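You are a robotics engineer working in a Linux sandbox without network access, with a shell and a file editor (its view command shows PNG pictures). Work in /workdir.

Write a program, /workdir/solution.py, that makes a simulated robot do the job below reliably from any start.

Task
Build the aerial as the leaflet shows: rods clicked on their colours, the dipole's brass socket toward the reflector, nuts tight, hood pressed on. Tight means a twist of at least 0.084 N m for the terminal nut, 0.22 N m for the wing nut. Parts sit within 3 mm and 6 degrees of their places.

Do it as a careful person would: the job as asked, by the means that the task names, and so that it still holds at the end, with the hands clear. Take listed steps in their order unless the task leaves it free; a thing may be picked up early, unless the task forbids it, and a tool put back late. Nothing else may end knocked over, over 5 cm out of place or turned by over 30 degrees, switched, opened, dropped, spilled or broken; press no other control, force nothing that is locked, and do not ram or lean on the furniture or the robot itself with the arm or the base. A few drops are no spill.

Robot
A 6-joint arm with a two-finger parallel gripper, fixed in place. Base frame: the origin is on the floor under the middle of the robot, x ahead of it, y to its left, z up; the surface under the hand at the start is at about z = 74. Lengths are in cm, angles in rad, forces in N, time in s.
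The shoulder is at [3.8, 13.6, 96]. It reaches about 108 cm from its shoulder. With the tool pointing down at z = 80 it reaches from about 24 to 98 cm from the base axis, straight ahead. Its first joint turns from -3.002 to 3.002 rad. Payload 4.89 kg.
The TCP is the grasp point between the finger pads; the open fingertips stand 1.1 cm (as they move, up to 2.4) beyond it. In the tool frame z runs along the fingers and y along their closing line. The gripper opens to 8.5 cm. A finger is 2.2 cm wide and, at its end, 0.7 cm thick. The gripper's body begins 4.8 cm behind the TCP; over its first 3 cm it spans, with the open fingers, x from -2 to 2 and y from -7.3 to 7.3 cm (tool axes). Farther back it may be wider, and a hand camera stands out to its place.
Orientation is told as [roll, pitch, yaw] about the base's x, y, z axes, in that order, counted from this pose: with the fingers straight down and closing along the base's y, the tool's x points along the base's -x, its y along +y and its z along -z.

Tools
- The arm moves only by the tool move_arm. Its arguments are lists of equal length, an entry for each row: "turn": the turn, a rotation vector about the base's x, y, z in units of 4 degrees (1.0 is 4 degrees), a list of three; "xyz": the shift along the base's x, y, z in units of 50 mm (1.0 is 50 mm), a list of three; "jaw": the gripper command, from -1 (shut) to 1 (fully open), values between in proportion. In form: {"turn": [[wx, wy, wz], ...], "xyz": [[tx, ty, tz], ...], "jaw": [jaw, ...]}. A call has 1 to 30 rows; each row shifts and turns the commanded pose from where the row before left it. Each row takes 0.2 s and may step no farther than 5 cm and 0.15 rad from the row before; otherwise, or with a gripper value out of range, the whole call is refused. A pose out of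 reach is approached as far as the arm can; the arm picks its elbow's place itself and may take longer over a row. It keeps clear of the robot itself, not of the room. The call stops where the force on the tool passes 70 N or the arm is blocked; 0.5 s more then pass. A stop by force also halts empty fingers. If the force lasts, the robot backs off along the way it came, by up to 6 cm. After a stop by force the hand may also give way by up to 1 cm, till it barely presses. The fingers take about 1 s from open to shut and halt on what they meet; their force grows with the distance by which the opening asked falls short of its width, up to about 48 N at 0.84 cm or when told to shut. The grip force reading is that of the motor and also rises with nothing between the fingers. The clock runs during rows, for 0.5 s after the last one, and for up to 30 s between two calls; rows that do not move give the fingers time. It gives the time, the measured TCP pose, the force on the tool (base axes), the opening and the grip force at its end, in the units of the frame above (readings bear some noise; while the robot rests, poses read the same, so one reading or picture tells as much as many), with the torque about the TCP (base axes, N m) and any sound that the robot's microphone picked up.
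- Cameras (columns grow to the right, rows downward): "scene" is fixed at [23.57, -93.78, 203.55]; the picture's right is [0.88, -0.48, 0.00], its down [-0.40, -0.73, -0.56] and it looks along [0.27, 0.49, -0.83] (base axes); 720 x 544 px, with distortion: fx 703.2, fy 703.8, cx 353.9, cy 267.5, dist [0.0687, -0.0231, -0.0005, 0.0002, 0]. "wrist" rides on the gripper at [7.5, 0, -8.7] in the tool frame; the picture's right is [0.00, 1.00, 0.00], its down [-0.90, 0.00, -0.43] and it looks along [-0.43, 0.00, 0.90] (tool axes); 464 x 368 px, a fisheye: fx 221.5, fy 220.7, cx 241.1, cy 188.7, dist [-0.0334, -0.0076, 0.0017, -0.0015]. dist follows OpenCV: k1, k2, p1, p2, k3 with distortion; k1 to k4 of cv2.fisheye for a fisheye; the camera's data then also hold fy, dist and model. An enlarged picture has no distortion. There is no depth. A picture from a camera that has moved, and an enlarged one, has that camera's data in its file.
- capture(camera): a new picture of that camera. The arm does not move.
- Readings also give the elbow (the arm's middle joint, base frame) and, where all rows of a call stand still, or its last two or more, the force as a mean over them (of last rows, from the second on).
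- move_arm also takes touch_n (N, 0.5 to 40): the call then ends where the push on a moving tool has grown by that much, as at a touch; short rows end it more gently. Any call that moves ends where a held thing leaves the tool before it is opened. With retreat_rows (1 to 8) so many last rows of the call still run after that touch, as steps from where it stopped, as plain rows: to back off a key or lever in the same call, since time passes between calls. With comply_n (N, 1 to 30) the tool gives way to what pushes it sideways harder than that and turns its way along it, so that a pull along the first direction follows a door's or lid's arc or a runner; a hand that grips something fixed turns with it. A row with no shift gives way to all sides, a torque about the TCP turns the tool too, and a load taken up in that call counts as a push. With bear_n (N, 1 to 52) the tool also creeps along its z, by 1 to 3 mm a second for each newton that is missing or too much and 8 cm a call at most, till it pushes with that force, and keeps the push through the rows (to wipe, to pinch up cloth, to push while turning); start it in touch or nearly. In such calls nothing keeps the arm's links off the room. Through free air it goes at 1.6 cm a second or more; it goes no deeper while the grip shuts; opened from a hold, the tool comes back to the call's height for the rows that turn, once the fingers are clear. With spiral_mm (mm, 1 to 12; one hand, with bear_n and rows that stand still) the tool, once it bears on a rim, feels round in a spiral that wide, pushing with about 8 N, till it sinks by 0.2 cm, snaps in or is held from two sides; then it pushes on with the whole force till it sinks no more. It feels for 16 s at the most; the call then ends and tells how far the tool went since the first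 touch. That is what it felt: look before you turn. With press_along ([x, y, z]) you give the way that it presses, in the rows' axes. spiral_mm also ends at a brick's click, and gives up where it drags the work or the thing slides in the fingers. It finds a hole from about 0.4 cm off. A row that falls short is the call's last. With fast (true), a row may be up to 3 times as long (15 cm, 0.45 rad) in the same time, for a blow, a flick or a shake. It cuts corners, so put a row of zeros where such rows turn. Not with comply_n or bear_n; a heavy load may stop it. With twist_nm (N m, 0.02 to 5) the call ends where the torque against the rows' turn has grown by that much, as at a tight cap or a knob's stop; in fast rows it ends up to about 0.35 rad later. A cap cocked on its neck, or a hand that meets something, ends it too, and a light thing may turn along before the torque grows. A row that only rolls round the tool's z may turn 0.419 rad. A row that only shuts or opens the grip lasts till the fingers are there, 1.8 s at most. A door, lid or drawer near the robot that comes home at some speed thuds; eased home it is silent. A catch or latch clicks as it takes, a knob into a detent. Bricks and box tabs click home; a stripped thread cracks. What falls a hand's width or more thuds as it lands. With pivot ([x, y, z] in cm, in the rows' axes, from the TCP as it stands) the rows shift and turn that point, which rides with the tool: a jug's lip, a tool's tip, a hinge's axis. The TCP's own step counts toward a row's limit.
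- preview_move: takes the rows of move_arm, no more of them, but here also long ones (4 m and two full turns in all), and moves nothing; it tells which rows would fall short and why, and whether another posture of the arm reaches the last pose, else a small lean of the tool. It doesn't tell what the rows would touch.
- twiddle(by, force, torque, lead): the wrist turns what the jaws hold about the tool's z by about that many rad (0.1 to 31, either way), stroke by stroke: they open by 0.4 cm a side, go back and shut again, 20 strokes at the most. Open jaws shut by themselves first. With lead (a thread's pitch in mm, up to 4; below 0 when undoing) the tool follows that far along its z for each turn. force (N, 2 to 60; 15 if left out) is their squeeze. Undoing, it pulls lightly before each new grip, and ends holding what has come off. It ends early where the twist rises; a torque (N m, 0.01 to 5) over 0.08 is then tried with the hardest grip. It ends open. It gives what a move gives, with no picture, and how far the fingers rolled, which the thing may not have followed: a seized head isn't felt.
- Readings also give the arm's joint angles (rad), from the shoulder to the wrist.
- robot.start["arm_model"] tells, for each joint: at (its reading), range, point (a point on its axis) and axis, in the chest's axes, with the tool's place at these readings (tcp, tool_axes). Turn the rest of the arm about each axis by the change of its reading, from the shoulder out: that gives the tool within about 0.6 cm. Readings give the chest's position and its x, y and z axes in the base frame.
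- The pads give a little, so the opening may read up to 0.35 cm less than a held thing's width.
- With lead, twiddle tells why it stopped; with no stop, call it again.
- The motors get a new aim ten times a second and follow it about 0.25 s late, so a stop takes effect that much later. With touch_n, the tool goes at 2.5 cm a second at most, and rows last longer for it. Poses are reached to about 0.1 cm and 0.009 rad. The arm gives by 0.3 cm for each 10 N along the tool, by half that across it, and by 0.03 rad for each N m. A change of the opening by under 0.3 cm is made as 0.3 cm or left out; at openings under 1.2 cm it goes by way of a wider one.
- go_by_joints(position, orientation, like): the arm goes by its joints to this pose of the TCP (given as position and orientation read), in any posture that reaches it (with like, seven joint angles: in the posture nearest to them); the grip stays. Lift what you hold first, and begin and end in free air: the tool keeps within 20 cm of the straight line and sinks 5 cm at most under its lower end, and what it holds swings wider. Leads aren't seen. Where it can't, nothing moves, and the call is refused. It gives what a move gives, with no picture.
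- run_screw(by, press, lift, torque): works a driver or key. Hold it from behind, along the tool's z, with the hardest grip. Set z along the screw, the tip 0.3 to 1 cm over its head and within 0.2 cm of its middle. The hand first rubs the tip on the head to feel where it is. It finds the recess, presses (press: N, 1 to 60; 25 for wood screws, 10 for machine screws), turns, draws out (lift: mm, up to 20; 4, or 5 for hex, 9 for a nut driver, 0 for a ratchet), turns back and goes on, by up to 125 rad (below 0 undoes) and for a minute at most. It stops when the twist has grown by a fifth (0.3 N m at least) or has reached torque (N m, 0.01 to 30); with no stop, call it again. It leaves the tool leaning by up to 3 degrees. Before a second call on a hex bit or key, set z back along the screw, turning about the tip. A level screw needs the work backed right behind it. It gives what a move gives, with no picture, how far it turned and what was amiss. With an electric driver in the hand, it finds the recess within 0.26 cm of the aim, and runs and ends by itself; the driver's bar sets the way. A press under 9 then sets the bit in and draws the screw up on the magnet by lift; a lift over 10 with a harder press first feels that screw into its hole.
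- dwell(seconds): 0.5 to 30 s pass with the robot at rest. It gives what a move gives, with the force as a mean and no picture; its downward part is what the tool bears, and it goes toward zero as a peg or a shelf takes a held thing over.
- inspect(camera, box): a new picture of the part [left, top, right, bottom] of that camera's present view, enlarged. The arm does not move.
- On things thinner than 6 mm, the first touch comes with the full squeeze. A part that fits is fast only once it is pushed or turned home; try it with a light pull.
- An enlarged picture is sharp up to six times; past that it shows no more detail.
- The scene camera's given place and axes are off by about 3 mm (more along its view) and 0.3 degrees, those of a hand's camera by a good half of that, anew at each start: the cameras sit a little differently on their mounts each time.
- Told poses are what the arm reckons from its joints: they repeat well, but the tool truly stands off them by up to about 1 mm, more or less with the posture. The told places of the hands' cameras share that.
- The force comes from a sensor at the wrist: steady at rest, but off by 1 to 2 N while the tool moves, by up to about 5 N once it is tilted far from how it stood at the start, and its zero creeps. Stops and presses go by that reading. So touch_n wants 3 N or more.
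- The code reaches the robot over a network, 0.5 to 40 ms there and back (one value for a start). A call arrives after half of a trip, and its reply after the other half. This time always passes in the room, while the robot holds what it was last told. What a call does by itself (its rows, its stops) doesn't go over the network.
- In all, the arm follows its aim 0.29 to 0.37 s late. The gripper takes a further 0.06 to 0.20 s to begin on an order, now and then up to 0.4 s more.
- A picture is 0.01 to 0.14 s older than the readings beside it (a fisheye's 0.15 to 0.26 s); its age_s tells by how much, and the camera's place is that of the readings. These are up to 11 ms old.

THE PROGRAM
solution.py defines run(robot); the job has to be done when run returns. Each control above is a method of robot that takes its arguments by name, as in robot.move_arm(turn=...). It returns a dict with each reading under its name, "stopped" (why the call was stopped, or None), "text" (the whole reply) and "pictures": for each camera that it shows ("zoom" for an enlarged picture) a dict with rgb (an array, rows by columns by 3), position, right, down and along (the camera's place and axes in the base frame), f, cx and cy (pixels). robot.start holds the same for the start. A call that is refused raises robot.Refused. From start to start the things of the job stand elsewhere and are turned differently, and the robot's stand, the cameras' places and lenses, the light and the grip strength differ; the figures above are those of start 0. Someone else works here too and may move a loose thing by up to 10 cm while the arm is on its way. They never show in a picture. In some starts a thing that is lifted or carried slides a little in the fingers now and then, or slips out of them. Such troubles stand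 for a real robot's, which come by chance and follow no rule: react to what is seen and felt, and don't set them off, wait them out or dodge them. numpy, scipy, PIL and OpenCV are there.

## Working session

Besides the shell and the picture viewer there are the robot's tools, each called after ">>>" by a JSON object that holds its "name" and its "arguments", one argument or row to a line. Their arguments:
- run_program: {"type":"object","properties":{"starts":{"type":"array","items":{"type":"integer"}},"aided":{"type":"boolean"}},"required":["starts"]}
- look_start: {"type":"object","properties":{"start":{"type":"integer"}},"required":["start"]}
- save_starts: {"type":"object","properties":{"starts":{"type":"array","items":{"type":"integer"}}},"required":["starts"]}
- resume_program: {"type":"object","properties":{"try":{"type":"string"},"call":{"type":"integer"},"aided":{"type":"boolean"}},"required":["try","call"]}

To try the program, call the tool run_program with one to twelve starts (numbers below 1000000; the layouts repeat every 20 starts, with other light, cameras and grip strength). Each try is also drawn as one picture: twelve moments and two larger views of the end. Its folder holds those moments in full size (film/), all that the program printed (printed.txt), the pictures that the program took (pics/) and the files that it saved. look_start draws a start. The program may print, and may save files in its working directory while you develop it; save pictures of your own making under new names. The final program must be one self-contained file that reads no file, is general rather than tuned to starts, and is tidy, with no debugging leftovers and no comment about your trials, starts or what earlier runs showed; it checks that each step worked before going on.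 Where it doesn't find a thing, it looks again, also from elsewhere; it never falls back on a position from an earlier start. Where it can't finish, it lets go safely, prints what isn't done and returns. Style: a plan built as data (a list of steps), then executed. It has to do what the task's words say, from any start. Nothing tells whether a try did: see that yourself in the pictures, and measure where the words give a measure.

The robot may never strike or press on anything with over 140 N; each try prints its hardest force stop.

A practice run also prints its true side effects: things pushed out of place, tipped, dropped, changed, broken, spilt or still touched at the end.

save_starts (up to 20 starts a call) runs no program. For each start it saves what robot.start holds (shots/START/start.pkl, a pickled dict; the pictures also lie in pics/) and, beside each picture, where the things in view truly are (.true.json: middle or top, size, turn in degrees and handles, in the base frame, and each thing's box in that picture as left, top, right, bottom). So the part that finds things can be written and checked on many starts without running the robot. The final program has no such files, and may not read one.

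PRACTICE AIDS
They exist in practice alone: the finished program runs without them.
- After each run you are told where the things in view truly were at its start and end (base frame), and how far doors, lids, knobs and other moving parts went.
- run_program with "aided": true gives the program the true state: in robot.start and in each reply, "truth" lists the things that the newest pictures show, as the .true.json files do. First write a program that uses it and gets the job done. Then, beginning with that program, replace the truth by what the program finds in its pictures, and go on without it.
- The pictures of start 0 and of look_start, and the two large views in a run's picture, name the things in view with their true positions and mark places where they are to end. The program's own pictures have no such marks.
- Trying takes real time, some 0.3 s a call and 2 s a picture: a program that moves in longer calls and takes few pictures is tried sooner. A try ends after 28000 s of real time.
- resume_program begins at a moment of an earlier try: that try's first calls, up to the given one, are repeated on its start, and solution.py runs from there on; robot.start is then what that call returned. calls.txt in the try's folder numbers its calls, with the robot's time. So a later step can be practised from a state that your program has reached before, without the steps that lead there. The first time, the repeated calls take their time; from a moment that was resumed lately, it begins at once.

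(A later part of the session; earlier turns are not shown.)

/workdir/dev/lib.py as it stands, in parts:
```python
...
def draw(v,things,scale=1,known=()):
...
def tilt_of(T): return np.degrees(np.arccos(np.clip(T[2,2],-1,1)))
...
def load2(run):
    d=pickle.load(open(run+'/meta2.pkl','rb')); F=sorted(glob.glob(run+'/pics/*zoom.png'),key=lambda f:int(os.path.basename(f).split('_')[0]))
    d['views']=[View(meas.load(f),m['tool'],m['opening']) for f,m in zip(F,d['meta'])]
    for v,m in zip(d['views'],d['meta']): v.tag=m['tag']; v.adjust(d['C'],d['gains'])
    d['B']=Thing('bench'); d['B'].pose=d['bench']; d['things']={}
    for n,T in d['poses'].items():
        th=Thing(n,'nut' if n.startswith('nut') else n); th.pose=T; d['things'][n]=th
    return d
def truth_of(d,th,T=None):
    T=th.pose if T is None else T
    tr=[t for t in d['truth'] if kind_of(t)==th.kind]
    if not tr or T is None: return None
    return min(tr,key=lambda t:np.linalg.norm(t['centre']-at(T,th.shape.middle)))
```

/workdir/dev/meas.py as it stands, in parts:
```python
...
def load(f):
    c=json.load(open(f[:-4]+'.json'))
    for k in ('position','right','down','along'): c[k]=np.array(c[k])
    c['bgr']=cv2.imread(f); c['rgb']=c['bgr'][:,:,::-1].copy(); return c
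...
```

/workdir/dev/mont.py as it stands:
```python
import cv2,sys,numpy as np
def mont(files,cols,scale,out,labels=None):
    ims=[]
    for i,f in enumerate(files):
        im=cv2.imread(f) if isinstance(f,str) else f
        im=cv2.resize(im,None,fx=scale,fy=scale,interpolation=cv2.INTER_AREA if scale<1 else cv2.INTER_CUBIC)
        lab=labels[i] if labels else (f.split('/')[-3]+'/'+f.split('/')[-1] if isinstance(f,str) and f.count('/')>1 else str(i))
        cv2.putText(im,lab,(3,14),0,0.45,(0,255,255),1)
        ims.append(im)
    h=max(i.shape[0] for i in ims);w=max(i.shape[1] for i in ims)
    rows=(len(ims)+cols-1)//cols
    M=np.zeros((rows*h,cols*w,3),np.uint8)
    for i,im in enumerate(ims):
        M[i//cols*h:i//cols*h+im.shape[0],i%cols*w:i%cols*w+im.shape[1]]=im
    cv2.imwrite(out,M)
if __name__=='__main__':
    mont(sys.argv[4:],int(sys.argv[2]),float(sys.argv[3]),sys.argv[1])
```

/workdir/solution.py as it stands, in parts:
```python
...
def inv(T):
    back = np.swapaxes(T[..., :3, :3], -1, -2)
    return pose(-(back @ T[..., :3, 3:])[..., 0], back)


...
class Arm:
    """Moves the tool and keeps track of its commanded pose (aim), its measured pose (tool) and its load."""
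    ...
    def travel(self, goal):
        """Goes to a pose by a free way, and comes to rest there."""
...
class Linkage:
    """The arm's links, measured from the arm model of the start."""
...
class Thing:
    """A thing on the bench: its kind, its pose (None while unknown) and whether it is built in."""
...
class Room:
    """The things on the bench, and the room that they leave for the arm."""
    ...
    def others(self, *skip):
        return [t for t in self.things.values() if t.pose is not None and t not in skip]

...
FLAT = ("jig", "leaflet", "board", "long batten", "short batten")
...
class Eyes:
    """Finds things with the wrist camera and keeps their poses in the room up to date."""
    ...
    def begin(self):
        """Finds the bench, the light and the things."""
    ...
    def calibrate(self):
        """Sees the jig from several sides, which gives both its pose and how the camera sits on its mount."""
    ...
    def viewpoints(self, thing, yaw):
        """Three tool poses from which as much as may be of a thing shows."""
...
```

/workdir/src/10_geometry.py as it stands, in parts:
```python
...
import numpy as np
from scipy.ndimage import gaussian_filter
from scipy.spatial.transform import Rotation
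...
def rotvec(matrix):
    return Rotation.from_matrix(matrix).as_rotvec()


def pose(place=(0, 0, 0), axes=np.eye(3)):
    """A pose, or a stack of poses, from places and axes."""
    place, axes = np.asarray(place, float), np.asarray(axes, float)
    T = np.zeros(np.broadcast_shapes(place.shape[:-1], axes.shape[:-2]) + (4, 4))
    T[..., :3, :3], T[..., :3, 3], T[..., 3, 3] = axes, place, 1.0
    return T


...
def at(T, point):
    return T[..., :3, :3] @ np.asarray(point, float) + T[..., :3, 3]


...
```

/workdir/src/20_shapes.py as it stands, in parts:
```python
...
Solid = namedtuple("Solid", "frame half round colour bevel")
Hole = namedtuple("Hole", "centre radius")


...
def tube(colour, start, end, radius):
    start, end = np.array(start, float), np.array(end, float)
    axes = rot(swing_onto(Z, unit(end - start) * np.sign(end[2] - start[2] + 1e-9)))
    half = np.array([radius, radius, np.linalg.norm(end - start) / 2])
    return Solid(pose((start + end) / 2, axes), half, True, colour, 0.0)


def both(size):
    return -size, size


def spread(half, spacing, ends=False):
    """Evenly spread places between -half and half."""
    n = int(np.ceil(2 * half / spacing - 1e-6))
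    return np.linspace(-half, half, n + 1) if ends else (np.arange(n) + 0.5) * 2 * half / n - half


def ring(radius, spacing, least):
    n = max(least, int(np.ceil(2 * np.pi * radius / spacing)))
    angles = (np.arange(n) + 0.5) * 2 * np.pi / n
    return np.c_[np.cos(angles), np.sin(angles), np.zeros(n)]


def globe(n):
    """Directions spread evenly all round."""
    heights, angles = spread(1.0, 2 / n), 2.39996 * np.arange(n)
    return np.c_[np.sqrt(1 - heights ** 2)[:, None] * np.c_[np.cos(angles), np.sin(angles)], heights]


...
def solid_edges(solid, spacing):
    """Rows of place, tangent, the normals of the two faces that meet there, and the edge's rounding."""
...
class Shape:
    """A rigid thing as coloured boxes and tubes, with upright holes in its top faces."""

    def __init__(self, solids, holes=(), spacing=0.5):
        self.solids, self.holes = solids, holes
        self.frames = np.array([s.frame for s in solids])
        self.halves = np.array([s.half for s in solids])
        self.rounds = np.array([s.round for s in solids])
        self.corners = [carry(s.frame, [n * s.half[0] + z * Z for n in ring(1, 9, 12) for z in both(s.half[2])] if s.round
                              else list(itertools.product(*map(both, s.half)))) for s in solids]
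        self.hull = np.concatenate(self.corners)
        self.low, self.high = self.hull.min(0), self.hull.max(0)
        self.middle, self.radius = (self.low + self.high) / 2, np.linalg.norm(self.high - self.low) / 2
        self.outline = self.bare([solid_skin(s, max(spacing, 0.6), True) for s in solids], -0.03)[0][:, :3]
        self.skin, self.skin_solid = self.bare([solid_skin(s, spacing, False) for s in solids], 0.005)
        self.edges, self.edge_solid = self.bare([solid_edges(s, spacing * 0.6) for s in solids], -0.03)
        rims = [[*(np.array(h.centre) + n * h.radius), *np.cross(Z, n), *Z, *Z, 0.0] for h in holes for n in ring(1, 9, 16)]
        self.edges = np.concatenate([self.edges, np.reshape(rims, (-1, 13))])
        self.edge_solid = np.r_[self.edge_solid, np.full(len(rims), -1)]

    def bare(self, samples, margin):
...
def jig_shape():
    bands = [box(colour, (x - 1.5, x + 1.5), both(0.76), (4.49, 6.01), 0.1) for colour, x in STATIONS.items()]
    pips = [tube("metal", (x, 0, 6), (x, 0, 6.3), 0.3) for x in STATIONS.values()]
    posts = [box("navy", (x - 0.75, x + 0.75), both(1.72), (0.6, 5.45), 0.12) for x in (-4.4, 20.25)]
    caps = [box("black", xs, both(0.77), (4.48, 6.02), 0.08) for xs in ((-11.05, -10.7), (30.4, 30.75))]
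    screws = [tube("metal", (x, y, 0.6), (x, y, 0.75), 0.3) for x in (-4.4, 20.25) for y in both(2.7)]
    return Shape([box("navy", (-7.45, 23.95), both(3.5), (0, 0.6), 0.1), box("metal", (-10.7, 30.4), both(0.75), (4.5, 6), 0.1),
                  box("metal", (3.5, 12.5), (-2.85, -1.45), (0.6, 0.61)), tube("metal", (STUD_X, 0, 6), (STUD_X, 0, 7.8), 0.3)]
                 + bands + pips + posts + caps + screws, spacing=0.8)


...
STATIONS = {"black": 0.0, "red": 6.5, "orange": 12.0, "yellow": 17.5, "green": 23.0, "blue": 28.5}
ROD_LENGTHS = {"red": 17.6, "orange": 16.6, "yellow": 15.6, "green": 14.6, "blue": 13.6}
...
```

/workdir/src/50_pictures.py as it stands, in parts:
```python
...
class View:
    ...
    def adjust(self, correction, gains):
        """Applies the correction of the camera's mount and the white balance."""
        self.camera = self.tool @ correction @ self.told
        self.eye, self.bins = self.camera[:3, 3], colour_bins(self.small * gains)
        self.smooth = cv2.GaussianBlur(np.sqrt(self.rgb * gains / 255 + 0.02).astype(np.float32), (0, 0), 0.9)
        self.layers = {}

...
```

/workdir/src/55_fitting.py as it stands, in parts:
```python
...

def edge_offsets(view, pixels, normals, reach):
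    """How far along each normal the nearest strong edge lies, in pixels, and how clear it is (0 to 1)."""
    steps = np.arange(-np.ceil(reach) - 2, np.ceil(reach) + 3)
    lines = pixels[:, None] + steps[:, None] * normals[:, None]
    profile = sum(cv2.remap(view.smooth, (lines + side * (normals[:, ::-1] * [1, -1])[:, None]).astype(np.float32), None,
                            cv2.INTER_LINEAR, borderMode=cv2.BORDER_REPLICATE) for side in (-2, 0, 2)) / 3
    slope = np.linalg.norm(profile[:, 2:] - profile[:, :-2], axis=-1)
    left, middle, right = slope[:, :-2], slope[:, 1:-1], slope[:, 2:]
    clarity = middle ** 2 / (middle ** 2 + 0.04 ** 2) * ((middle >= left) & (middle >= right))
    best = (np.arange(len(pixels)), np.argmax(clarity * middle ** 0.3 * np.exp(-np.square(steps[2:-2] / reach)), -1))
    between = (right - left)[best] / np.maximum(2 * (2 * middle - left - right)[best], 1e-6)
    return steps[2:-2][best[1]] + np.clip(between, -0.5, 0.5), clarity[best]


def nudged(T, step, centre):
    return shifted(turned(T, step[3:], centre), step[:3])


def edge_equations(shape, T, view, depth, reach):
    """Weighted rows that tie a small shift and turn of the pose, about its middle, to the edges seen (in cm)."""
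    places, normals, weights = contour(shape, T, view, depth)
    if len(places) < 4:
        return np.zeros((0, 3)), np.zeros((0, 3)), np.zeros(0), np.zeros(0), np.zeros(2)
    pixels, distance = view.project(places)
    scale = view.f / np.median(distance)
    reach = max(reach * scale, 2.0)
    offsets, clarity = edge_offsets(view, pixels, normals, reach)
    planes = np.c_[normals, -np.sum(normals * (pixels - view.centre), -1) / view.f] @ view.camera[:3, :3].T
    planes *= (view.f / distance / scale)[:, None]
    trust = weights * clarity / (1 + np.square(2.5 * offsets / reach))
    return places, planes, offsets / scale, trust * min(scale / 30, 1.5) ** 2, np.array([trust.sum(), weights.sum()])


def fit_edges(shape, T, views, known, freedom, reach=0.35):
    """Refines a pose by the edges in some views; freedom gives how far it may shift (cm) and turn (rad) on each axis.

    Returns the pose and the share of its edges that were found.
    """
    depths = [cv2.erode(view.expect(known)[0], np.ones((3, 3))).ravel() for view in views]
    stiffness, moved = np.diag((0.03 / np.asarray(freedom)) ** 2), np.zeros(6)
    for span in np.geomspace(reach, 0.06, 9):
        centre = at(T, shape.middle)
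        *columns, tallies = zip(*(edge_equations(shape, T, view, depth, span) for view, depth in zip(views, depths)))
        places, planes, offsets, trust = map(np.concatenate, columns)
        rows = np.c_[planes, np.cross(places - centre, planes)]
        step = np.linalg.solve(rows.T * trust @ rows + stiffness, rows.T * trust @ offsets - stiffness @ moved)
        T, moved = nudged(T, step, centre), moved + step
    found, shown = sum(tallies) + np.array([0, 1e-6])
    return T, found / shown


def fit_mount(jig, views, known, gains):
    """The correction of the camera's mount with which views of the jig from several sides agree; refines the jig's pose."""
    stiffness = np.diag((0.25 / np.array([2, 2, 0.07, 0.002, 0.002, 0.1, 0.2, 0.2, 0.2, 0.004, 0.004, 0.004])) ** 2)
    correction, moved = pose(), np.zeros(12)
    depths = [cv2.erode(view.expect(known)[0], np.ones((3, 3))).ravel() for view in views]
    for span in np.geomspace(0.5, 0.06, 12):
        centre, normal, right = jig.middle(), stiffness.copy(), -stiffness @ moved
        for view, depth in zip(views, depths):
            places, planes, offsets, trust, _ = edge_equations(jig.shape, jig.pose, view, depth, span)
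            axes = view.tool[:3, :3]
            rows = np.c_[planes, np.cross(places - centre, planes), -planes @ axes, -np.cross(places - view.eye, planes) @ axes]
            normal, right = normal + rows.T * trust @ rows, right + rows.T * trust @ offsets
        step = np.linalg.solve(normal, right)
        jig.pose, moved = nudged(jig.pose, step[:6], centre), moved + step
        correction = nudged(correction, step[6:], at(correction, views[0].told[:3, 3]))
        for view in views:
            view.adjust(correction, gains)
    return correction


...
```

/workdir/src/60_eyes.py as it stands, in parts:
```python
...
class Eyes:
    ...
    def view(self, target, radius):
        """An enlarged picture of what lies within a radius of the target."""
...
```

View /workdir/tmp/m1.png

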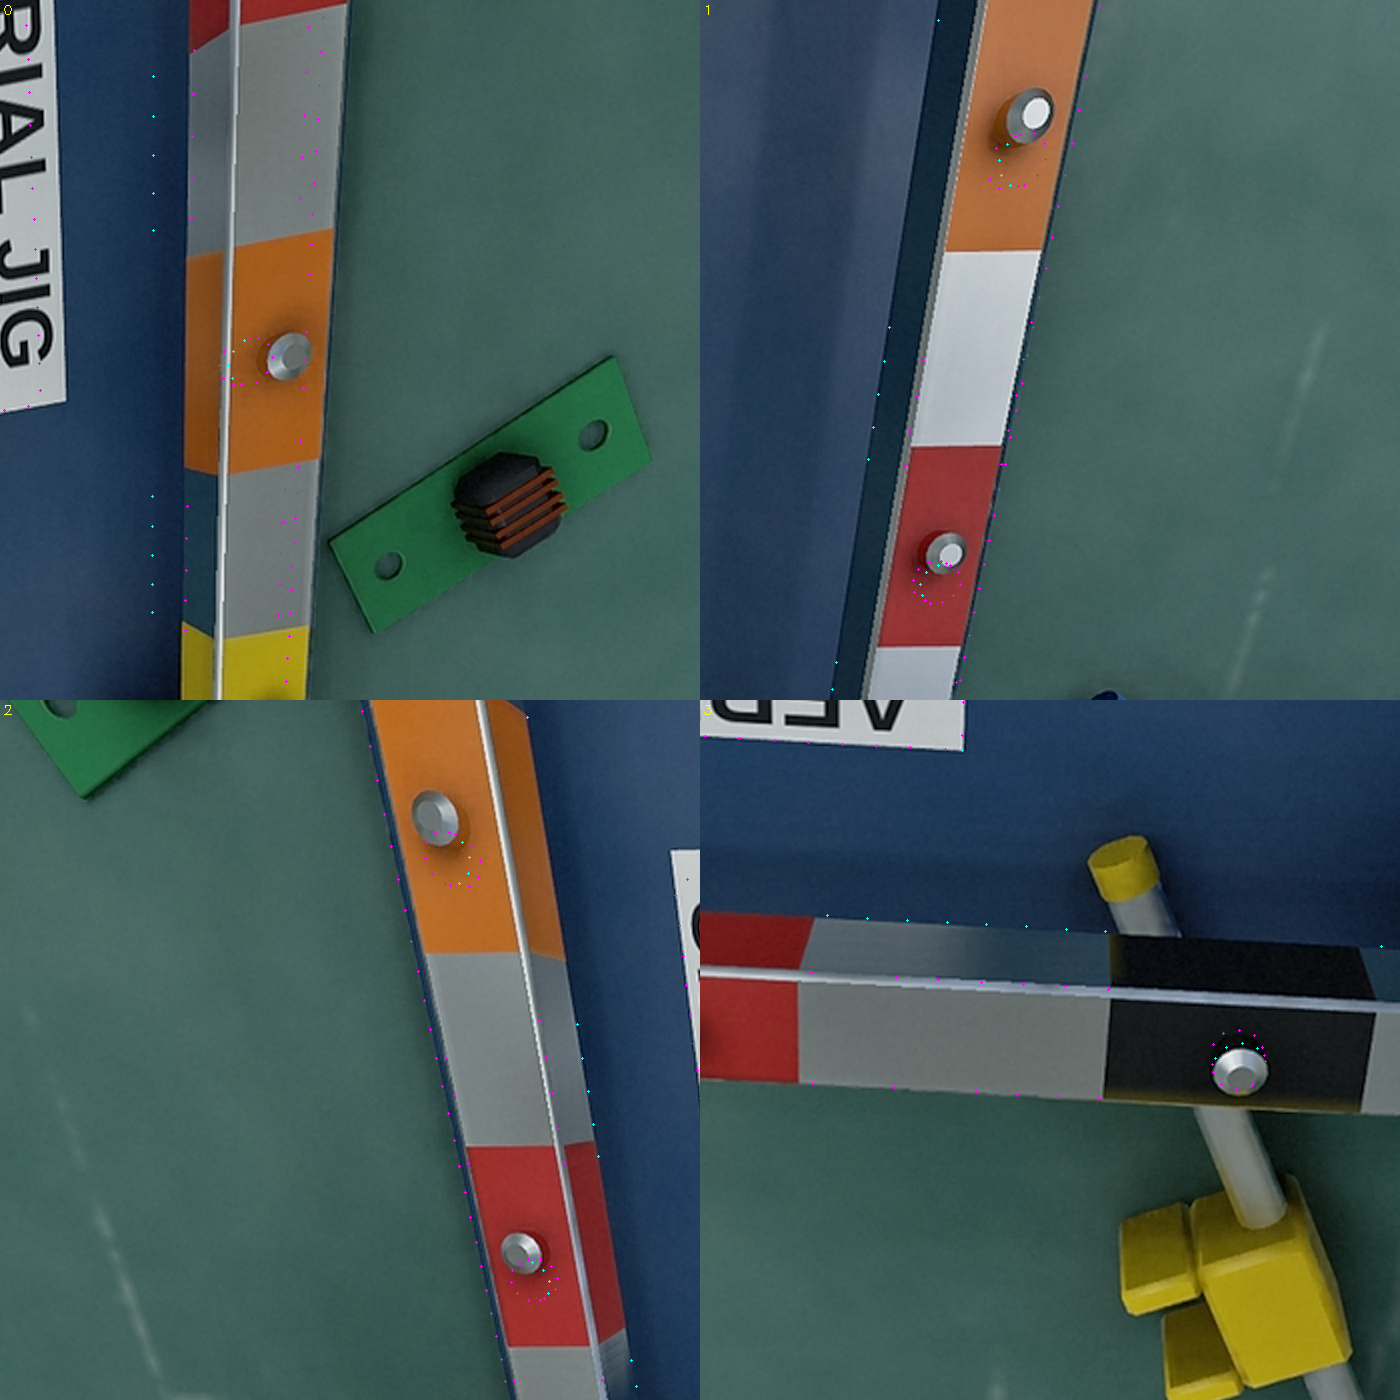

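```bash
cd /workdir && python3 - <<'E'
s=open('src/20_shapes.py').read()
s=s.replace('''Hole = namedtuple("Hole", "centre radius")
''','')
s=s.replace('''def globe(n):''','''def rim(centre, radius):
    """A circle that shows on a level face, as rows like those of solid_edges."""
    return [[*(np.array(centre) + n * radius), *np.cross(Z, n), *Z, *Z, 0.0] for n in ring(1, 9, 16)]


def stripe(middle, along, half, normal):
    """A straight line that shows on a face, as rows like those of solid_edges."""
    return [[*(np.array(middle) + u * along), *along, *normal, *normal, 0.0] for u in spread(half, 0.25)]


def globe(n):''')
s=s.replace('''with upright holes in its top faces."""

    def __init__(self, solids, holes=(), spacing=0.5):
        self.solids, self.holes = solids, holes''','''with marks on its faces."""

    def __init__(self, solids, marks=(), spacing=0.5):
        self.solids = solids''')
s=s.replace('''        rims = [[*(np.array(h.centre) + n * h.radius), *np.cross(Z, n), *Z, *Z, 0.0] for h in holes for n in ring(1, 9, 16)]
        self.edges = np.concatenate([self.edges, np.reshape(rims, (-1, 13))])
        self.edge_solid = np.r_[self.edge_solid, np.full(len(rims), -1)]
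''','''        self.edges = np.concatenate([self.edges, *marks])
        self.edge_solid = np.r_[self.edge_solid, np.full(len(self.edges) - len(self.edge_solid), -1)]
''')
s=s.replace('Hole((','rim((')
s=s.replace('''    pips = [tube("metal", (x, 0, 6), (x, 0, 6.3), 0.3) for x in STATIONS.values()]''','''    borders = [stripe((x + end, 0.76 * n[1], 5.25 + 0.76 * n[2]), np.cross(X, n), 0.62, n)
               for x in STATIONS.values() for end in both(1.5) for n in (Y, Z, -Y)]
    pips = [tube("metal", (x, 0, 6), (x, 0, 6.2), 0.3) for x in STATIONS.values()]''')
s=s.replace("+ bands + pips + posts + caps + screws, spacing=0.8)","+ bands + pips + posts + caps + screws, borders, spacing=0.8)")
open('src/20_shapes.py','w').write(s)
s=open('src/55_fitting.py').read()
a=s.index('def edge_offsets'); b=s.index('def nudged')
s=s[:a]+'''def common_shift(strength, normals, weights, reach):
    """The shift of all edge samples together that puts most of them on edges, as an offset along each normal."""
    shifts = np.array(list(itertools.product(np.linspace(-reach, reach, 21), repeat=2)))
    shifts = shifts[np.linalg.norm(shifts, axis=1) <= reach]
    widened = maximum_filter1d(strength, 2 * int(reach / 16) + 1, axis=1)
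    cells = np.round(normals @ shifts.T).astype(int) + strength.shape[1] // 2
    votes = weights @ np.take_along_axis(widened, cells, 1) * (1 - 0.3 * np.square(shifts / reach).sum(-1))
    return normals @ shifts[votes.argmax()]


def edge_offsets(view, pixels, normals, weights, reach):
    """How far along each normal the matching edge lies, in pixels, and how far that may be trusted (0 to 1)."""
    steps = np.arange(-np.ceil(reach) - 4, np.ceil(reach) + 5)
    lines = pixels[:, None] + steps[:, None] * normals[:, None]
    profile = sum(cv2.remap(view.smooth, (lines + side * (normals[:, ::-1] * [1, -1])[:, None]).astype(np.float32), None,
                            cv2.INTER_LINEAR, borderMode=cv2.BORDER_REPLICATE) for side in (-2, 0, 2)) / 3
    slope = np.linalg.norm(profile[:, 2:] - profile[:, :-2], axis=-1)
    left, middle, right = slope[:, :-2], slope[:, 1:-1], slope[:, 2:]
    clarity = middle ** 2 / (middle ** 2 + 0.04 ** 2)
    strength = clarity * middle ** 0.3
    apart = (steps[2:-2] - common_shift(strength, normals, weights, reach)[:, None]) / max(0.6 * reach, 2.0)
    peaks = (middle >= left) & (middle >= right)
    best = (np.arange(len(pixels)), np.argmax(strength * peaks * np.exp(-np.square(apart)), -1))
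    between = (right - left)[best] / np.maximum(2 * (2 * middle - left - right)[best], 1e-6)
    return steps[2:-2][best[1]] + np.clip(between, -0.5, 0.5), (clarity * peaks / (1 + np.square(2 * apart)))[best]


'''+s[b:]
s=s.replace('''    reach = max(reach * scale, 2.0)
    offsets, clarity = edge_offsets(view, pixels, normals, reach)
''','''    offsets, clarity = edge_offsets(view, pixels, normals, weights, max(reach * scale, 1.0))
''').replace("    trust = weights * clarity / (1 + np.square(2.5 * offsets / reach))\n","    trust = weights * clarity\n")
s=s.replace("for span in np.geomspace(0.5, 0.06, 12):","for span in np.geomspace(1.2, 0.05, 10):")
s=s.replace("for span in np.geomspace(reach, 0.06, 9):","for span in np.geomspace(reach, 0.05, 8):")
open('src/55_fitting.py','w').write(s)
s=open('src/10_geometry.py').read()
s=s.replace("import gaussian_filter","import gaussian_filter, maximum_filter1d")
open('src/10_geometry.py','w').write(s)
E
cat > dev/t9.py <<'E'
exec(open('/workdir/dev/lib.py').read())
d=load2(sys.argv[1]); V=[v for v in d['views'] if v.tag[0]=='calib']
jig=d['things']['jig']; known=[d['B']]+[t for t in d['things'].values() if t.pose is not None and t is not jig]
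jig.pose=d['first']['jig']
for v in V: v.adjust(pose(),d['gains'])
t0=time.time(); C=fit_mount(jig,V,known,d['gains']); e=V[0].told[:3,3]
print((at(C,e)-e).round(2),at(C,e).round(2),np.degrees(rotvec(C[:3,:3])).round(2),time.time()-t0); print(jig.pose.round(3)[:3])
for i in range(0,len(V),2):
    T,sh=fit_edges(jig.shape,jig.pose,V[i:i+2],known,[.5,.5,.005,.0005,.0005,.02])
    tgt=at(jig.pose,(8,0,6)); 
    print(i,(at(T,(8,0,6))-tgt).round(2),round(sh,2),np.degrees(rotvec(T[:3,:3]@jig.pose[:3,:3].T)).round(2),V[i].f,V[i+1].f)
mont([draw(V[i],[jig],2,known)[200:700,200:700] for i in (1,13,17,9)],2,1,'/workdir/tmp/m1.png')
E
timeout 100 python3 dev/t9.py runs/022_start20
```

```text
[-0.16 -0.31 -0.19] [ 7.43 -0.22 -8.75] [ 0.14 -0.01 -0.03] 2.6382594108581543
[[-1.0000e-03  1.0000e+00  1.0000e-03  6.6351e+01]
 [-1.0000e+00 -1.0000e-03 -1.0000e-03  5.0660e+00]
 [-1.0000e-03 -1.0000e-03  1.0000e+00  7.3983e+01]]
0 [-0.03  0.01 -0.  ] 0.66 [0.01 0.06 0.05] 194.0 546.8
2 [-0.02 -0.05  0.  ] 0.62 [0.02 0.02 0.23] 372.4 838.5
4 [0.02 0.01 0.  ] 0.59 [0.01 0.01 0.07] 194.7 540.9
6 [0.01 0.04 0.  ] 0.6 [ 0.01  0.03 -0.15] 194.5 537.1
8 [-0.    0.01  0.  ] 0.69 [ 0.    0.   -0.11] 371.8 837.5
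10 [-0.04 -0.   -0.  ] 0.61 [0.03 0.01 0.04] 194.6 540.5
12 [ 0.09 -0.03  0.01] 0.58 [-0.01 -0.09 -0.03] 194.5 542.5
14 [-0.01 -0.    0.  ] 0.59 [-0.01  0.05 -0.01] 372.5 838.5
16 [-0.01 -0.01  0.  ] 0.68 [0.   0.04 0.08] 194.9 545.2
```

View /workdir/tmp/m1.png

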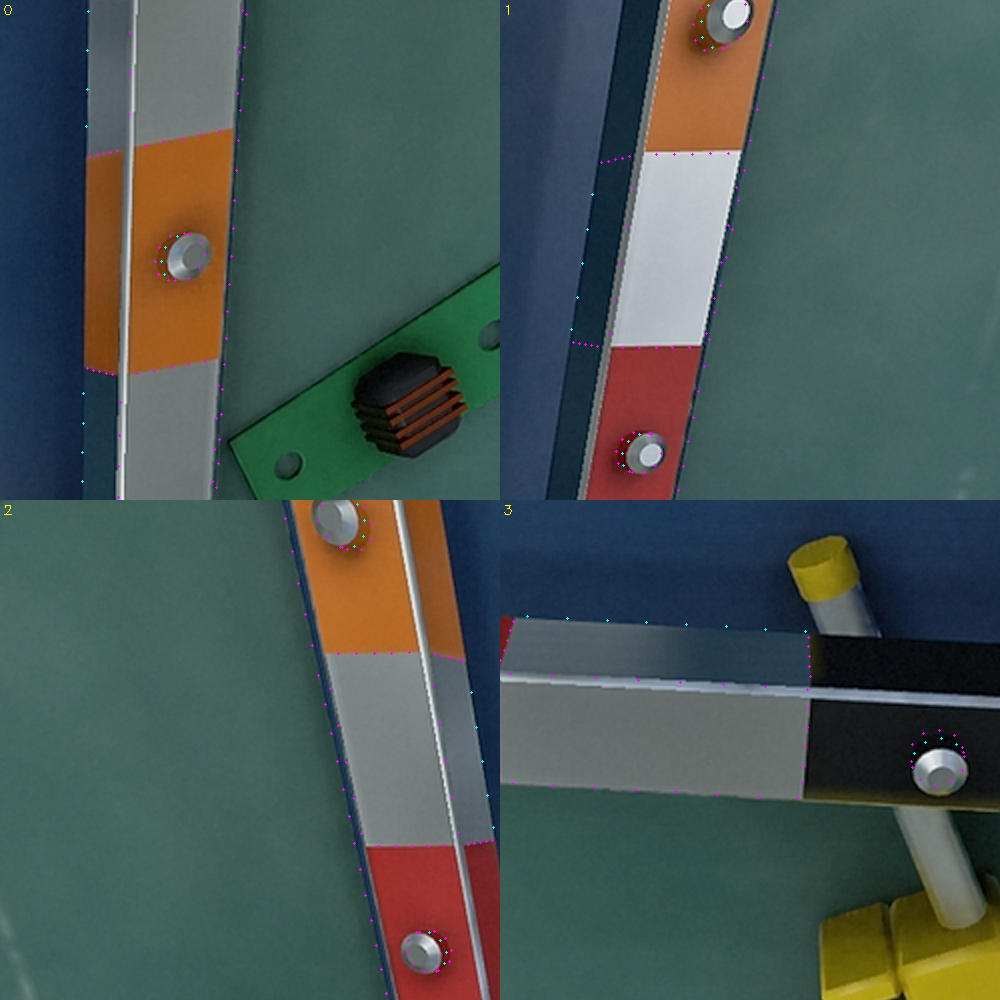

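```bash
cd /workdir && sed -i 's/(x, 0, 6), (x, 0, 6.2), 0.3)/(x, 0, 6), (x, 0, 6.38), 0.3)/' src/20_shapes.py && cat > dev/collect.py <<'E'
import pickle,time
ORDER=['jig','leaflet','board','long batten','short batten','dipole']+[c+' rod' for c in ROD_LENGTHS]+['reflector','hood','balun','nut 1','nut 2','wing nut']
NAMES={'reflector bar':'reflector','balun board':'balun','wing nut':'wing nut','folded dipole':'dipole','terminal nut':'nut','weather hood':'hood','narrow board':'board','short batten':'short batten','long batten':'long batten','leaflet':'leaflet'}
def kind_of(t):
    if t['name']=='director rod': return {round(l,1):c+' rod' for c,l in ROD_LENGTHS.items()}[t['size'][1]]
    return NAMES.get(t['name'])
def run(robot):
    meta=[]; truth={}; tag=['survey']
    room=Room(Linkage(robot.start),{n:Thing(n,'nut' if n.startswith('nut') else n) for n in ORDER}); a=Arm(robot,room); E=Eyes(robot,a,room)
    insp=robot.inspect
    def inspect(**k):
        r=insp(**k); meta.append(dict(tag=tag[0],tool=a.tool,opening=a.opening,truth=[t for t in r.get('truth',[]) if 'size' in t]))
        for t in r.get('truth',[]):
            if 'size' in t: truth[(t['name'],*t['centre'])]=t
        return r
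    class R: pass
    E.robot=R(); E.robot.inspect=inspect; E.robot.start=robot.start; E.robot.capture=robot.capture
    E.begin(); first={n:t.pose for n,t in room.things.items()}
    room.things['jig'].built=True
    tag[0]=('calib',0); E.calibrate(); e=E.mount[:3,3]
    tr=list(truth.values()); nuts=[t for t in tr if kind_of(t)=='nut']; bad=[]
    for th in room.things.values():
        if th.kind in FLAT: continue
        c=[t for t in tr if kind_of(t)==th.kind]
        if th.kind=='nut': c=nuts[int(th.name[-1])-1:]
        if not c: bad.append('no truth '+th.name); continue
        if th.pose is None or np.linalg.norm(th.middle()-c[0]['centre'])>1.2:
            if th.kind!='nut': bad.append(th.name)
            th.pose=pose(np.array(c[0]['centre'])-th.shape.middle)
        th.centre=np.array(c[0]['centre'])
    parts=sorted([t for t in room.others() if hasattr(t,'centre')],key=lambda t:at(inv(room.bench.pose),t.middle())[0])
    for t in parts:
        tag[0]=(t.name,0)
        try:
            for tool in E.viewpoints(t,0.0):
                a.travel(tool); E.view(t.centre,max(11,t.shape.radius+2)); E.view(t.centre,min(t.shape.radius+1.6,4.8))
        except Setback as s: bad.append((t.name,s))
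    print(bad)
    pickle.dump(dict(meta=meta,truth=list(truth.values()),C=E.correction,gains=E.gains,bench=room.bench.pose,first=first,poses={n:t.pose for n,t in room.things.items()}),open('meta2.pkl','wb'))
E
cat src/*.py dev/collect.py > solution.py
```

```text
(no output)
```

>>> {"name": "run_program", "arguments": {
  "starts": [41,42,43,44,46,47,48,49,50,51],
  "aided": true
}}

```text
start 41: the program ran to its end; ended at 147 s after 156 calls; force stops 0; side effects: none; picture: runs/023_start41/film.png
truly, at the start (base frame, cm): reflector bar middle [56.2, 22.6, 75.0], turned 34.0 degrees; balun board middle [41.8, 13.5, 74.6], turned 137.0 degrees; wing nut middle [82.6, -4.4, 74.7], turned -1.0 degrees; folded dipole middle [83.2, 12.7, 76.1], turned -136.0 degrees; terminal nut middle [38.7, 8.8, 74.6], turned -73.0 degrees; terminal nut middle [58.8, -1.4, 74.6], turned 3.0 degrees; weather hood middle [66.3, -17.2, 75.9], turned -45.0 degrees; director rod middle [32.4, 52.3, 75.0], turned 99.0 degrees; director rod middle [7.3, 65.4, 75.0], turned 107.0 degrees; director rod middle [36.4, 18.6, 75.0], turned 152.0 degrees; director rod middle [4.6, 53.9, 75.0], turned -142.0 degrees; director rod middle [24.7, 32.4, 75.0], turned -71.0 degrees; leaflet middle [66.8, 51.1, 87.3], turned -41.0 degrees; long batten middle [13.9, 53.1, 75.2], turned -37.0 degrees
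truly, at the end (base frame, cm): reflector bar middle [56.2, 22.6, 75.0], turned 34.0 degrees; balun board middle [41.8, 13.5, 74.6], turned 137.0 degrees; wing nut middle [82.6, -4.4, 74.7], turned -1.0 degrees; folded dipole middle [83.2, 12.7, 76.1], turned -136.0 degrees; terminal nut middle [38.7, 8.8, 74.6], turned -73.0 degrees; terminal nut middle [58.8, -1.4, 74.6], turned 3.0 degrees; weather hood middle [66.3, -17.2, 75.9], turned -45.0 degrees; director rod middle [32.4, 52.3, 75.0], turned 99.0 degrees; director rod middle [7.3, 65.4, 75.0], turned 107.0 degrees; director rod middle [36.4, 18.6, 75.0], turned 152.0 degrees; director rod middle [24.7, 32.4, 75.0], turned -71.0 degrees; narrow board middle [73.4, -3.5, 74.4], turned -46.0 degrees; short batten middle [62.1, 5.5, 75.2], turned -45.0 degrees
['wing nut']

start 42: the program ran to its end; ended at 137 s after 156 calls; force stops 0; side effects: none; picture: runs/023_start42/film.png
truly, at the start (base frame, cm): reflector bar middle [43.0, -41.6, 75.0], turned -178.0 degrees; balun board middle [86.3, -29.4, 74.6], turned -152.0 degrees; wing nut middle [47.5, -22.8, 74.7], turned 133.0 degrees; folded dipole middle [62.4, -31.6, 76.1], turned 40.0 degrees; terminal nut middle [49.4, -29.5, 74.6], turned -51.0 degrees; terminal nut middle [51.7, -10.0, 74.6], turned 105.0 degrees; weather hood middle [61.4, -55.3, 75.4], turned 109.0 degrees; director rod middle [46.5, 13.1, 75.0], turned -90.0 degrees; director rod middle [44.7, 24.5, 75.0], turned -93.0 degrees; director rod middle [62.1, 18.4, 75.0], turned 147.0 degrees; director rod middle [54.1, 3.3, 75.0], turned -151.0 degrees; director rod middle [61.8, 45.4, 75.0], turned -125.0 degrees; short batten middle [56.2,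 -35.1, 75.2], turned -93.0 degrees; narrow board middle [58.3, -46.8, 74.4], turned -90.0 degrees
truly, at the end (base frame, cm): reflector bar middle [43.0, -41.6, 75.0], turned -178.0 degrees; balun board middle [86.3, -29.4, 74.6], turned -152.0 degrees; wing nut middle [47.5, -22.8, 74.7], turned 133.0 degrees; folded dipole middle [62.4, -31.6, 76.1], turned 40.0 degrees; terminal nut middle [49.4, -29.5, 74.6], turned -51.0 degrees; terminal nut middle [51.7, -10.0, 74.6], turned 105.0 degrees; weather hood middle [61.4, -55.3, 75.4], turned 109.0 degrees; director rod middle [46.5, 13.1, 75.0], turned -90.0 degrees; director rod middle [44.7, 24.5, 75.0], turned -93.0 degrees; director rod middle [62.1, 18.4, 75.0], turned 147.0 degrees; director rod middle [54.1, 3.3, 75.0], turned -151.0 degrees; director rod middle [61.8, 45.4, 75.0], turned -125.0 degrees; narrow board middle [58.3, -46.8, 74.4], turned -90.0 degrees; short batten middle [56.2, -35.1, 75.2], turned -93.0 degrees
['reflector', 'wing nut']

start 43: the program ran to its end; ended at 146 s after 156 calls; force stops 0; side effects: none; picture: runs/023_start43/film.png
truly, at the start (base frame, cm): reflector bar middle [58.3, -15.3, 75.0], turned 1.0 degrees; balun board middle [64.2, -18.3, 74.6], turned 103.0 degrees; wing nut middle [96.2, -26.6, 74.7], turned -54.0 degrees; folded dipole middle [89.4, 10.0, 76.1], turned -4.0 degrees; terminal nut middle [95.5, 5.6, 74.6], turned 45.0 degrees; terminal nut middle [89.7, -5.1, 74.6], turned -137.0 degrees; weather hood middle [75.9, -27.8, 76.2], turned 38.0 degrees; director rod middle [66.9, 23.4, 75.0], turned -60.0 degrees; director rod middle [89.2, 34.3, 75.0], turned 165.0 degrees; director rod middle [79.6, 24.6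, 75.6], turned -24.0 degrees; director rod middle [63.6, 69.6, 75.0], turned 92.0 degrees; director rod middle [67.2, 37.1, 75.0], turned -104.0 degrees
truly, at the end (base frame, cm): reflector bar middle [58.3, -15.3, 75.0], turned 1.0 degrees; balun board middle [64.2, -18.3, 74.6], turned 103.0 degrees; wing nut middle [96.2, -26.6, 74.7], turned -54.0 degrees; folded dipole middle [89.4, 10.0, 76.1], turned -4.0 degrees; terminal nut middle [95.5, 5.6, 74.6], turned 45.0 degrees; terminal nut middle [89.7, -5.1, 74.6], turned -137.0 degrees; weather hood middle [75.9, -27.8, 76.2], turned 38.0 degrees; director rod middle [66.9, 23.4, 75.0], turned -60.0 degrees; director rod middle [89.2, 34.3, 75.0], turned 165.0 degrees; director rod middle [79.6, 24.6, 75.6], turned -24.0 degrees; director rod middle [63.6, 69.6, 75.0], turned 92.0 degrees; director rod middle [67.2, 37.1, 75.0], turned -104.0 degrees; narrow board middle [77.3, -25.8, 74.4], turned -93.0 degrees; short batten middle [77.8, -10.0, 75.2], turned -90.0 degrees
[]

start 44: the program ran to its end; ended at 146 s after 156 calls; force stops 0; side effects: none; picture: runs/023_start44/film.png
truly, at the start (base frame, cm): reflector bar middle [39.8, -60.2, 75.0], turned 167.0 degrees; balun board middle [65.0, -30.9, 74.6], turned -80.0 degrees; wing nut middle [40.5, -24.6, 74.7], turned 86.0 degrees; folded dipole middle [56.1, -60.1, 76.1], turned 78.0 degrees; terminal nut middle [63.7, -14.6, 74.6], turned -151.0 degrees; terminal nut middle [73.4, -39.0, 74.6], turned 24.0 degrees; weather hood middle [63.0, -22.1, 75.8], turned 123.0 degrees; director rod middle [43.4, 18.4, 75.0], turned -138.0 degrees; director rod middle [53.9, 42.4, 75.0], turned 125.0 degrees; director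 rod middle [43.9, -13.7, 75.0], turned 175.0 degrees; director rod middle [65.7, 14.5, 75.0], turned 171.0 degrees; director rod middle [37.2, 2.9, 75.0], turned -33.0 degrees
truly, at the end (base frame, cm): reflector bar middle [39.8, -60.2, 75.0], turned 167.0 degrees; balun board middle [65.0, -30.9, 74.6], turned -80.0 degrees; folded dipole middle [56.1, -60.1, 76.1], turned 78.0 degrees; terminal nut middle [63.7, -14.6, 74.6], turned -151.0 degrees; terminal nut middle [73.4, -39.0, 74.6], turned 24.0 degrees; weather hood middle [63.0, -22.1, 75.8], turned 123.0 degrees; director rod middle [43.4, 18.4, 75.0], turned -138.0 degrees; director rod middle [43.9, -13.7, 75.0], turned 175.0 degrees; director rod middle [65.7, 14.5, 75.0], turned 171.0 degrees; narrow board middle [53.3, -51.8, 74.4], turned -90.0 degrees; short batten middle [52.8, -40.0, 75.2], turned -90.0 degrees
['reflector', 'wing nut']

start 46: the program ran to its end; ended at 151 s after 156 calls; force stops 0; side effects: none; picture: runs/023_start46/film.png
truly, at the start (base frame, cm): reflector bar middle [59.6, -38.6, 75.9], turned 71.0 degrees; balun board middle [46.4, -60.9, 74.6], turned -74.0 degrees; wing nut middle [48.0, -47.3, 74.7], turned 178.0 degrees; folded dipole middle [45.7, -19.2, 76.1], turned 152.0 degrees; terminal nut middle [70.0, -55.1, 75.4], turned -37.0 degrees; terminal nut middle [39.8, -40.5, 74.6], turned 95.0 degrees; weather hood middle [72.4, -64.8, 75.4], turned 9.0 degrees; director rod middle [49.0, 2.6, 75.0], turned -53.0 degrees; director rod middle [48.8, 37.1, 75.0], turned 60.0 degrees; director rod middle [67.4, 12.5, 75.0], turned 124.0 degrees; director rod middle [72.3, 2.5, 75.0], turned 125.0 degrees; director rod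 middle [58.0, 28.1, 76.7], turned -85.0 degrees; short batten middle [62.1, -39.6, 75.2], turned -114.0 degrees; narrow board middle [61.5, -52.8, 74.4], turned -90.0 degrees
truly, at the end (base frame, cm): reflector bar middle [59.6, -38.6, 75.9], turned 71.0 degrees; folded dipole middle [45.7, -19.2, 76.1], turned 152.0 degrees; terminal nut middle [70.0, -55.1, 75.4], turned -37.0 degrees; weather hood middle [72.4, -64.8, 75.4], turned 9.0 degrees; director rod middle [49.0, 2.6, 75.0], turned -53.0 degrees; director rod middle [48.8, 37.1, 75.0], turned 60.0 degrees; director rod middle [67.4, 12.5, 75.0], turned 124.0 degrees; director rod middle [72.3, 2.5, 75.0], turned 125.0 degrees; director rod middle [58.0, 28.1, 76.7], turned -85.0 degrees; narrow board middle [61.5, -52.8, 74.4], turned -90.0 degrees; short batten middle [62.1, -39.6, 75.2], turned -114.0 degrees
['hood', 'wing nut']

start 47: the program ran to its end; ended at 141 s after 156 calls; force stops 0; side effects: none; picture: runs/023_start47/film.png
truly, at the start (base frame, cm): reflector bar middle [60.5, 21.7, 75.6], turned -172.0 degrees; balun board middle [77.8, -11.6, 75.2], turned -142.0 degrees; wing nut middle [94.1, -4.6, 74.7], turned -43.0 degrees; folded dipole middle [94.9, 14.7, 76.1], turned -173.0 degrees; terminal nut middle [92.1, -8.0, 74.6], turned -138.0 degrees; terminal nut middle [62.1, -3.4, 74.6], turned 158.0 degrees; weather hood middle [69.3, -7.0, 75.4], turned -102.0 degrees; director rod middle [46.1, 28.4, 75.0], turned -73.0 degrees; director rod middle [16.8, 62.6, 75.0], turned 161.0 degrees; director rod middle [54.9, 44.8, 75.0], turned -12.0 degrees; director rod middle [43.1, 62.0, 75.0], turned 126.0 degrees; director rod middle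 [37.3, 36.2, 75.0], turned -25.0 degrees; short batten middle [76.2, 5.5, 75.2], turned -45.0 degrees
truly, at the end (base frame, cm): reflector bar middle [60.5, 21.7, 75.6], turned -172.0 degrees; balun board middle [77.8, -11.6, 75.2], turned -142.0 degrees; wing nut middle [94.1, -4.6, 74.7], turned -43.0 degrees; folded dipole middle [94.9, 14.7, 76.1], turned -173.0 degrees; terminal nut middle [92.1, -8.0, 74.6], turned -138.0 degrees; terminal nut middle [62.1, -3.4, 74.6], turned 158.0 degrees; weather hood middle [69.3, -7.0, 75.4], turned -102.0 degrees; director rod middle [46.1, 28.4, 75.0], turned -73.0 degrees; director rod middle [16.8, 62.6, 75.0], turned 161.0 degrees; director rod middle [54.9, 44.8, 75.0], turned -12.0 degrees; director rod middle [43.1, 62.0, 75.0], turned 126.0 degrees; narrow board middle [87.7, -1.6, 74.4], turned -44.0 degrees; short batten middle [76.2, 5.5, 75.2], turned -45.0 degrees
['wing nut']

start 48: the program ran to its end; ended at 147 s after 156 calls; force stops 0; side effects: none; picture: runs/023_start48/film.png
truly, at the start (base frame, cm): reflector bar middle [69.6, -50.8, 75.0], turned 57.0 degrees; balun board middle [54.3, -62.5, 75.1], turned 130.0 degrees; wing nut middle [61.0, -62.0, 74.7], turned 50.0 degrees; folded dipole middle [45.1, -18.7, 76.1], turned 145.0 degrees; terminal nut middle [35.9, -43.4, 74.6], turned -121.0 degrees; terminal nut middle [37.5, -48.7, 74.6], turned 175.0 degrees; weather hood middle [37.2, -65.7, 75.4], turned -15.0 degrees; director rod middle [68.6, -4.2, 75.0], turned 21.0 degrees; director rod middle [50.3, 35.0, 75.0], turned 121.0 degrees; director rod middle [58.5, 20.9, 75.0], turned 48.0 degrees; director rod middle [47.0, 2.2, 75.0], turned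 91.0 degrees; director rod middle [42.4, 21.7, 75.0], turned -131.0 degrees; short batten middle [52.8, -45.0, 75.2], turned -90.0 degrees; narrow board middle [56.3, -57.9, 74.4], turned -83.0 degrees
truly, at the end (base frame, cm): reflector bar middle [69.6, -50.8, 75.0], turned 57.0 degrees; balun board middle [54.3, -62.5, 75.1], turned 130.0 degrees; wing nut middle [61.0, -62.0, 74.7], turned 50.0 degrees; folded dipole middle [45.1, -18.7, 76.1], turned 145.0 degrees; terminal nut middle [37.5, -48.7, 74.6], turned 175.0 degrees; weather hood middle [37.2, -65.7, 75.4], turned -15.0 degrees; director rod middle [68.6, -4.2, 75.0], turned 21.0 degrees; director rod middle [50.3, 35.0, 75.0], turned 121.0 degrees; director rod middle [58.5, 20.9, 75.0], turned 48.0 degrees; director rod middle [47.0, 2.2, 75.0], turned 91.0 degrees; director rod middle [42.4, 21.7, 75.0], turned -131.0 degrees; narrow board middle [56.3, -57.9, 74.4], turned -83.0 degrees; short batten middle [52.8, -45.0, 75.2], turned -90.0 degrees
['hood', 'wing nut']

start 49: the program ran to its end; ended at 150 s after 156 calls; force stops 0; side effects: none; picture: runs/023_start49/film.png
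truly, at the start (base frame, cm): reflector bar middle [72.1, -20.4, 75.0], turned 118.0 degrees; balun board middle [75.0, -32.6, 74.6], turned 165.0 degrees; wing nut middle [54.9, -32.7, 74.7], turned -26.0 degrees; folded dipole middle [56.7, -45.4, 76.4], turned 120.0 degrees; terminal nut middle [81.7, -37.4, 74.6], turned 139.0 degrees; terminal nut middle [68.7, -58.3, 74.6], turned -47.0 degrees; weather hood middle [74.0, -60.1, 75.4], turned 180.0 degrees; director rod middle [63.5, 11.0, 75.0], turned -84.0 degrees; director rod middle [63.2, 37.1, 75.0], turned -55.0 degrees; director rod middle [77.2, 25.3, 75.0], turned -18.0 degrees; director rod middle [71.8, -2.3, 75.0], turned 65.0 degrees; director rod middle [61.8, 27.3, 75.0], turned 162.0 degrees
truly, at the end (base frame, cm): reflector bar middle [72.1, -20.4, 75.0], turned 118.0 degrees; balun board middle [75.0, -32.6, 74.6], turned 165.0 degrees; wing nut middle [54.9, -32.7, 74.7], turned -26.0 degrees; folded dipole middle [56.7, -45.4, 76.4], turned 120.0 degrees; terminal nut middle [81.7, -37.4, 74.6], turned 139.0 degrees; terminal nut middle [68.7, -58.3, 74.6], turned -47.0 degrees; weather hood middle [74.0, -60.1, 75.4], turned 180.0 degrees; director rod middle [63.5, 11.0, 75.0], turned -84.0 degrees; director rod middle [71.8, -2.3, 75.0], turned 65.0 degrees; narrow board middle [63.3, -51.9, 74.4], turned -90.0 degrees; short batten middle [64.8, -40.8, 75.2], turned -93.0 degrees
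[]

start 50: the program ran to its end; ended at 148 s after 156 calls; force stops 0; side effects: none; picture: runs/023_start50/film.png
truly, at the start (base frame, cm): reflector bar middle [70.2, -53.8, 75.0], turned 177.0 degrees; balun board middle [64.3, -26.0, 74.6], turned 159.0 degrees; wing nut middle [35.7, -24.4, 74.7], turned -30.0 degrees; folded dipole middle [47.1, -45.4, 76.8], turned -91.0 degrees; terminal nut middle [46.1, -27.4, 74.6], turned -110.0 degrees; terminal nut middle [48.9, -22.4, 74.6], turned -17.0 degrees; weather hood middle [68.8, -13.8, 75.4], turned 132.0 degrees; director rod middle [46.2, 5.1, 75.0], turned 0.0 degrees; director rod middle [68.7, 22.0, 75.0], turned 146.0 degrees; director rod middle [64.6, 1.1, 75.0], turned 149.0 degrees; director rod middle [58.7, 38.6, 75.0], turned -82.0 degrees; director rod middle [37.4, 0.8, 75.0], turned 170.0 degrees; narrow board middle [53.3, -51.8, 74.4], turned -90.0 degrees; short batten middle [50.9, -39.0, 75.2], turned -89.0 degrees
truly, at the end (base frame, cm): reflector bar middle [70.2, -53.8, 75.0], turned 177.0 degrees; balun board middle [64.3, -26.0, 74.6], turned 159.0 degrees; folded dipole middle [47.1, -45.4, 76.8], turned -91.0 degrees; terminal nut middle [46.1, -27.4, 74.6], turned -110.0 degrees; terminal nut middle [48.9, -22.4, 74.6], turned -17.0 degrees; weather hood middle [68.8, -13.8, 75.4], turned 132.0 degrees; director rod middle [46.2, 5.1, 75.0], turned 0.0 degrees; director rod middle [68.7, 22.0, 75.0], turned 146.0 degrees; director rod middle [64.6, 1.1, 75.0], turned 149.0 degrees; director rod middle [58.7, 38.6, 75.0], turned -82.0 degrees; director rod middle [37.4, 0.8, 75.0], turned 170.0 degrees; narrow board middle [53.3, -51.8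, 74.4], turned -90.0 degrees; short batten middle [50.9, -39.0, 75.2], turned -89.0 degrees
[]

start 51: the program ran to its end; ended at 62 s after 48 calls; force stops 0; side effects: none; picture: runs/023_start51/film.png
truly, at the start (base frame, cm): 
truly, at the end (base frame, cm): 
['no truth dipole', 'no truth red rod', 'no truth orange rod', 'no truth yellow rod', 'no truth green rod', 'no truth blue rod', 'no truth reflector', 'no truth hood', 'no truth balun', 'no truth nut 1', 'no truth nut 2', 'no truth wing nut']
```

```bash
cd /workdir && ls runs | tail -12
cat > dev/t7.py <<'E'
exec(open('/workdir/dev/lib.py').read())
for run in sys.argv[1:]:
    d=pickle.load(open(run+'/meta2.pkl','rb')); out=[]
    e=np.array([7.5,0,-8.7]); 
    for n,P in d['first'].items():
        th=Thing(n,'nut' if n.startswith('nut') else n); tr=truth_of(d,th,P)
        if P is None: out.append(n+' NONE'); continue
        if tr is None: continue
        err=np.linalg.norm(at(P,th.shape.middle)-tr['centre'])
        if err>.9+(n=='leaflet') or abs(tilt_of(P)-tr['tilt'])>20: out.append('%s %.1f %d/%d'%(n,err,tilt_of(P),tr['tilt']))
    print(run[-2:],(at(d['C'],e)-e).round(2),np.degrees(rotvec(d['C'][:3,:3])).round(2),d['gains'].round(2),'; '.join(out))
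E
timeout 100 python3 dev/t7.py runs/023_start4? runs/023_start50
```

```text
022_start20
022_start31
023_start41
023_start42
023_start43
023_start44
023_start46
023_start47
023_start48
023_start49
023_start50
023_start51
41 [ 0.14 -0.29 -0.45] [-0.09  0.04 -0.07] [1.1  1.07 1.03] dipole 0.4 179/0; orange rod 1.0 179/90; yellow rod 1.1 178/90; reflector 0.5 177/0; hood 0.5 180/12; nut 2 0.5 168/90; wing nut 77.9 50/90
42 [-0.29 -0.12 -0.09] [0.01 0.03 0.25] [0.93 0.97 0.87] dipole 1.0 179/0; reflector 69.8 127/0; hood 1.2 54/0; nut 1 0.7 132/90; nut 2 0.5 139/90; wing nut 10.7 58/90
43 [ 0.14  0.02 -0.12] [-0.06  0.04  0.09] [1.06 1.05 0.93] dipole 0.1 179/0; green rod 0.9 140/90; reflector 0.2 179/0; nut 1 0.4 55/90
44 [0.02 0.13 0.13] [-0.17 -0.13 -0.09] [0.82 0.9  0.88] dipole 0.4 179/0; reflector 85.6 131/0; hood 0.9 118/5; nut 1 0.6 54/90; nut 2 0.6 52/90; wing nut 70.3 38/90
46 [-0.07  0.09 -0.17] [-0.08 -0.13 -0.36] [0.95 1.04 1.01] dipole 0.2 179/0; hood 1.5 23/0; nut 1 0.4 161/90; nut 2 0.4 5/90; wing nut 63.0 36/90
47 [-0.07 -0.05 -0.16] [0.14 0.02 0.11] [0.9  0.95 0.9 ] dipole 0.4 179/0; nut 2 0.6 17/90; wing nut 75.8 37/90
48 [ 0.06 -0.22 -0.08] [ 0.06 -0.01 -0.06] [0.98 1.01 1.03] dipole 0.1 176/0; hood NONE; nut 1 0.5 40/90; wing nut 24.3 52/90
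49 [-0.07  0.05 -0.08] [ 0.01 -0.06  0.03] [0.93 0.91 0.85] green rod 0.8 123/90; hood 0.8 175/0
50 [-0.16  0.01 -0.07] [-0.08 -0.06  0.01] [0.98 1.09 1.07] dipole 0.5 157/19; green rod 0.9 130/90; nut 2 0.6 49/90
```

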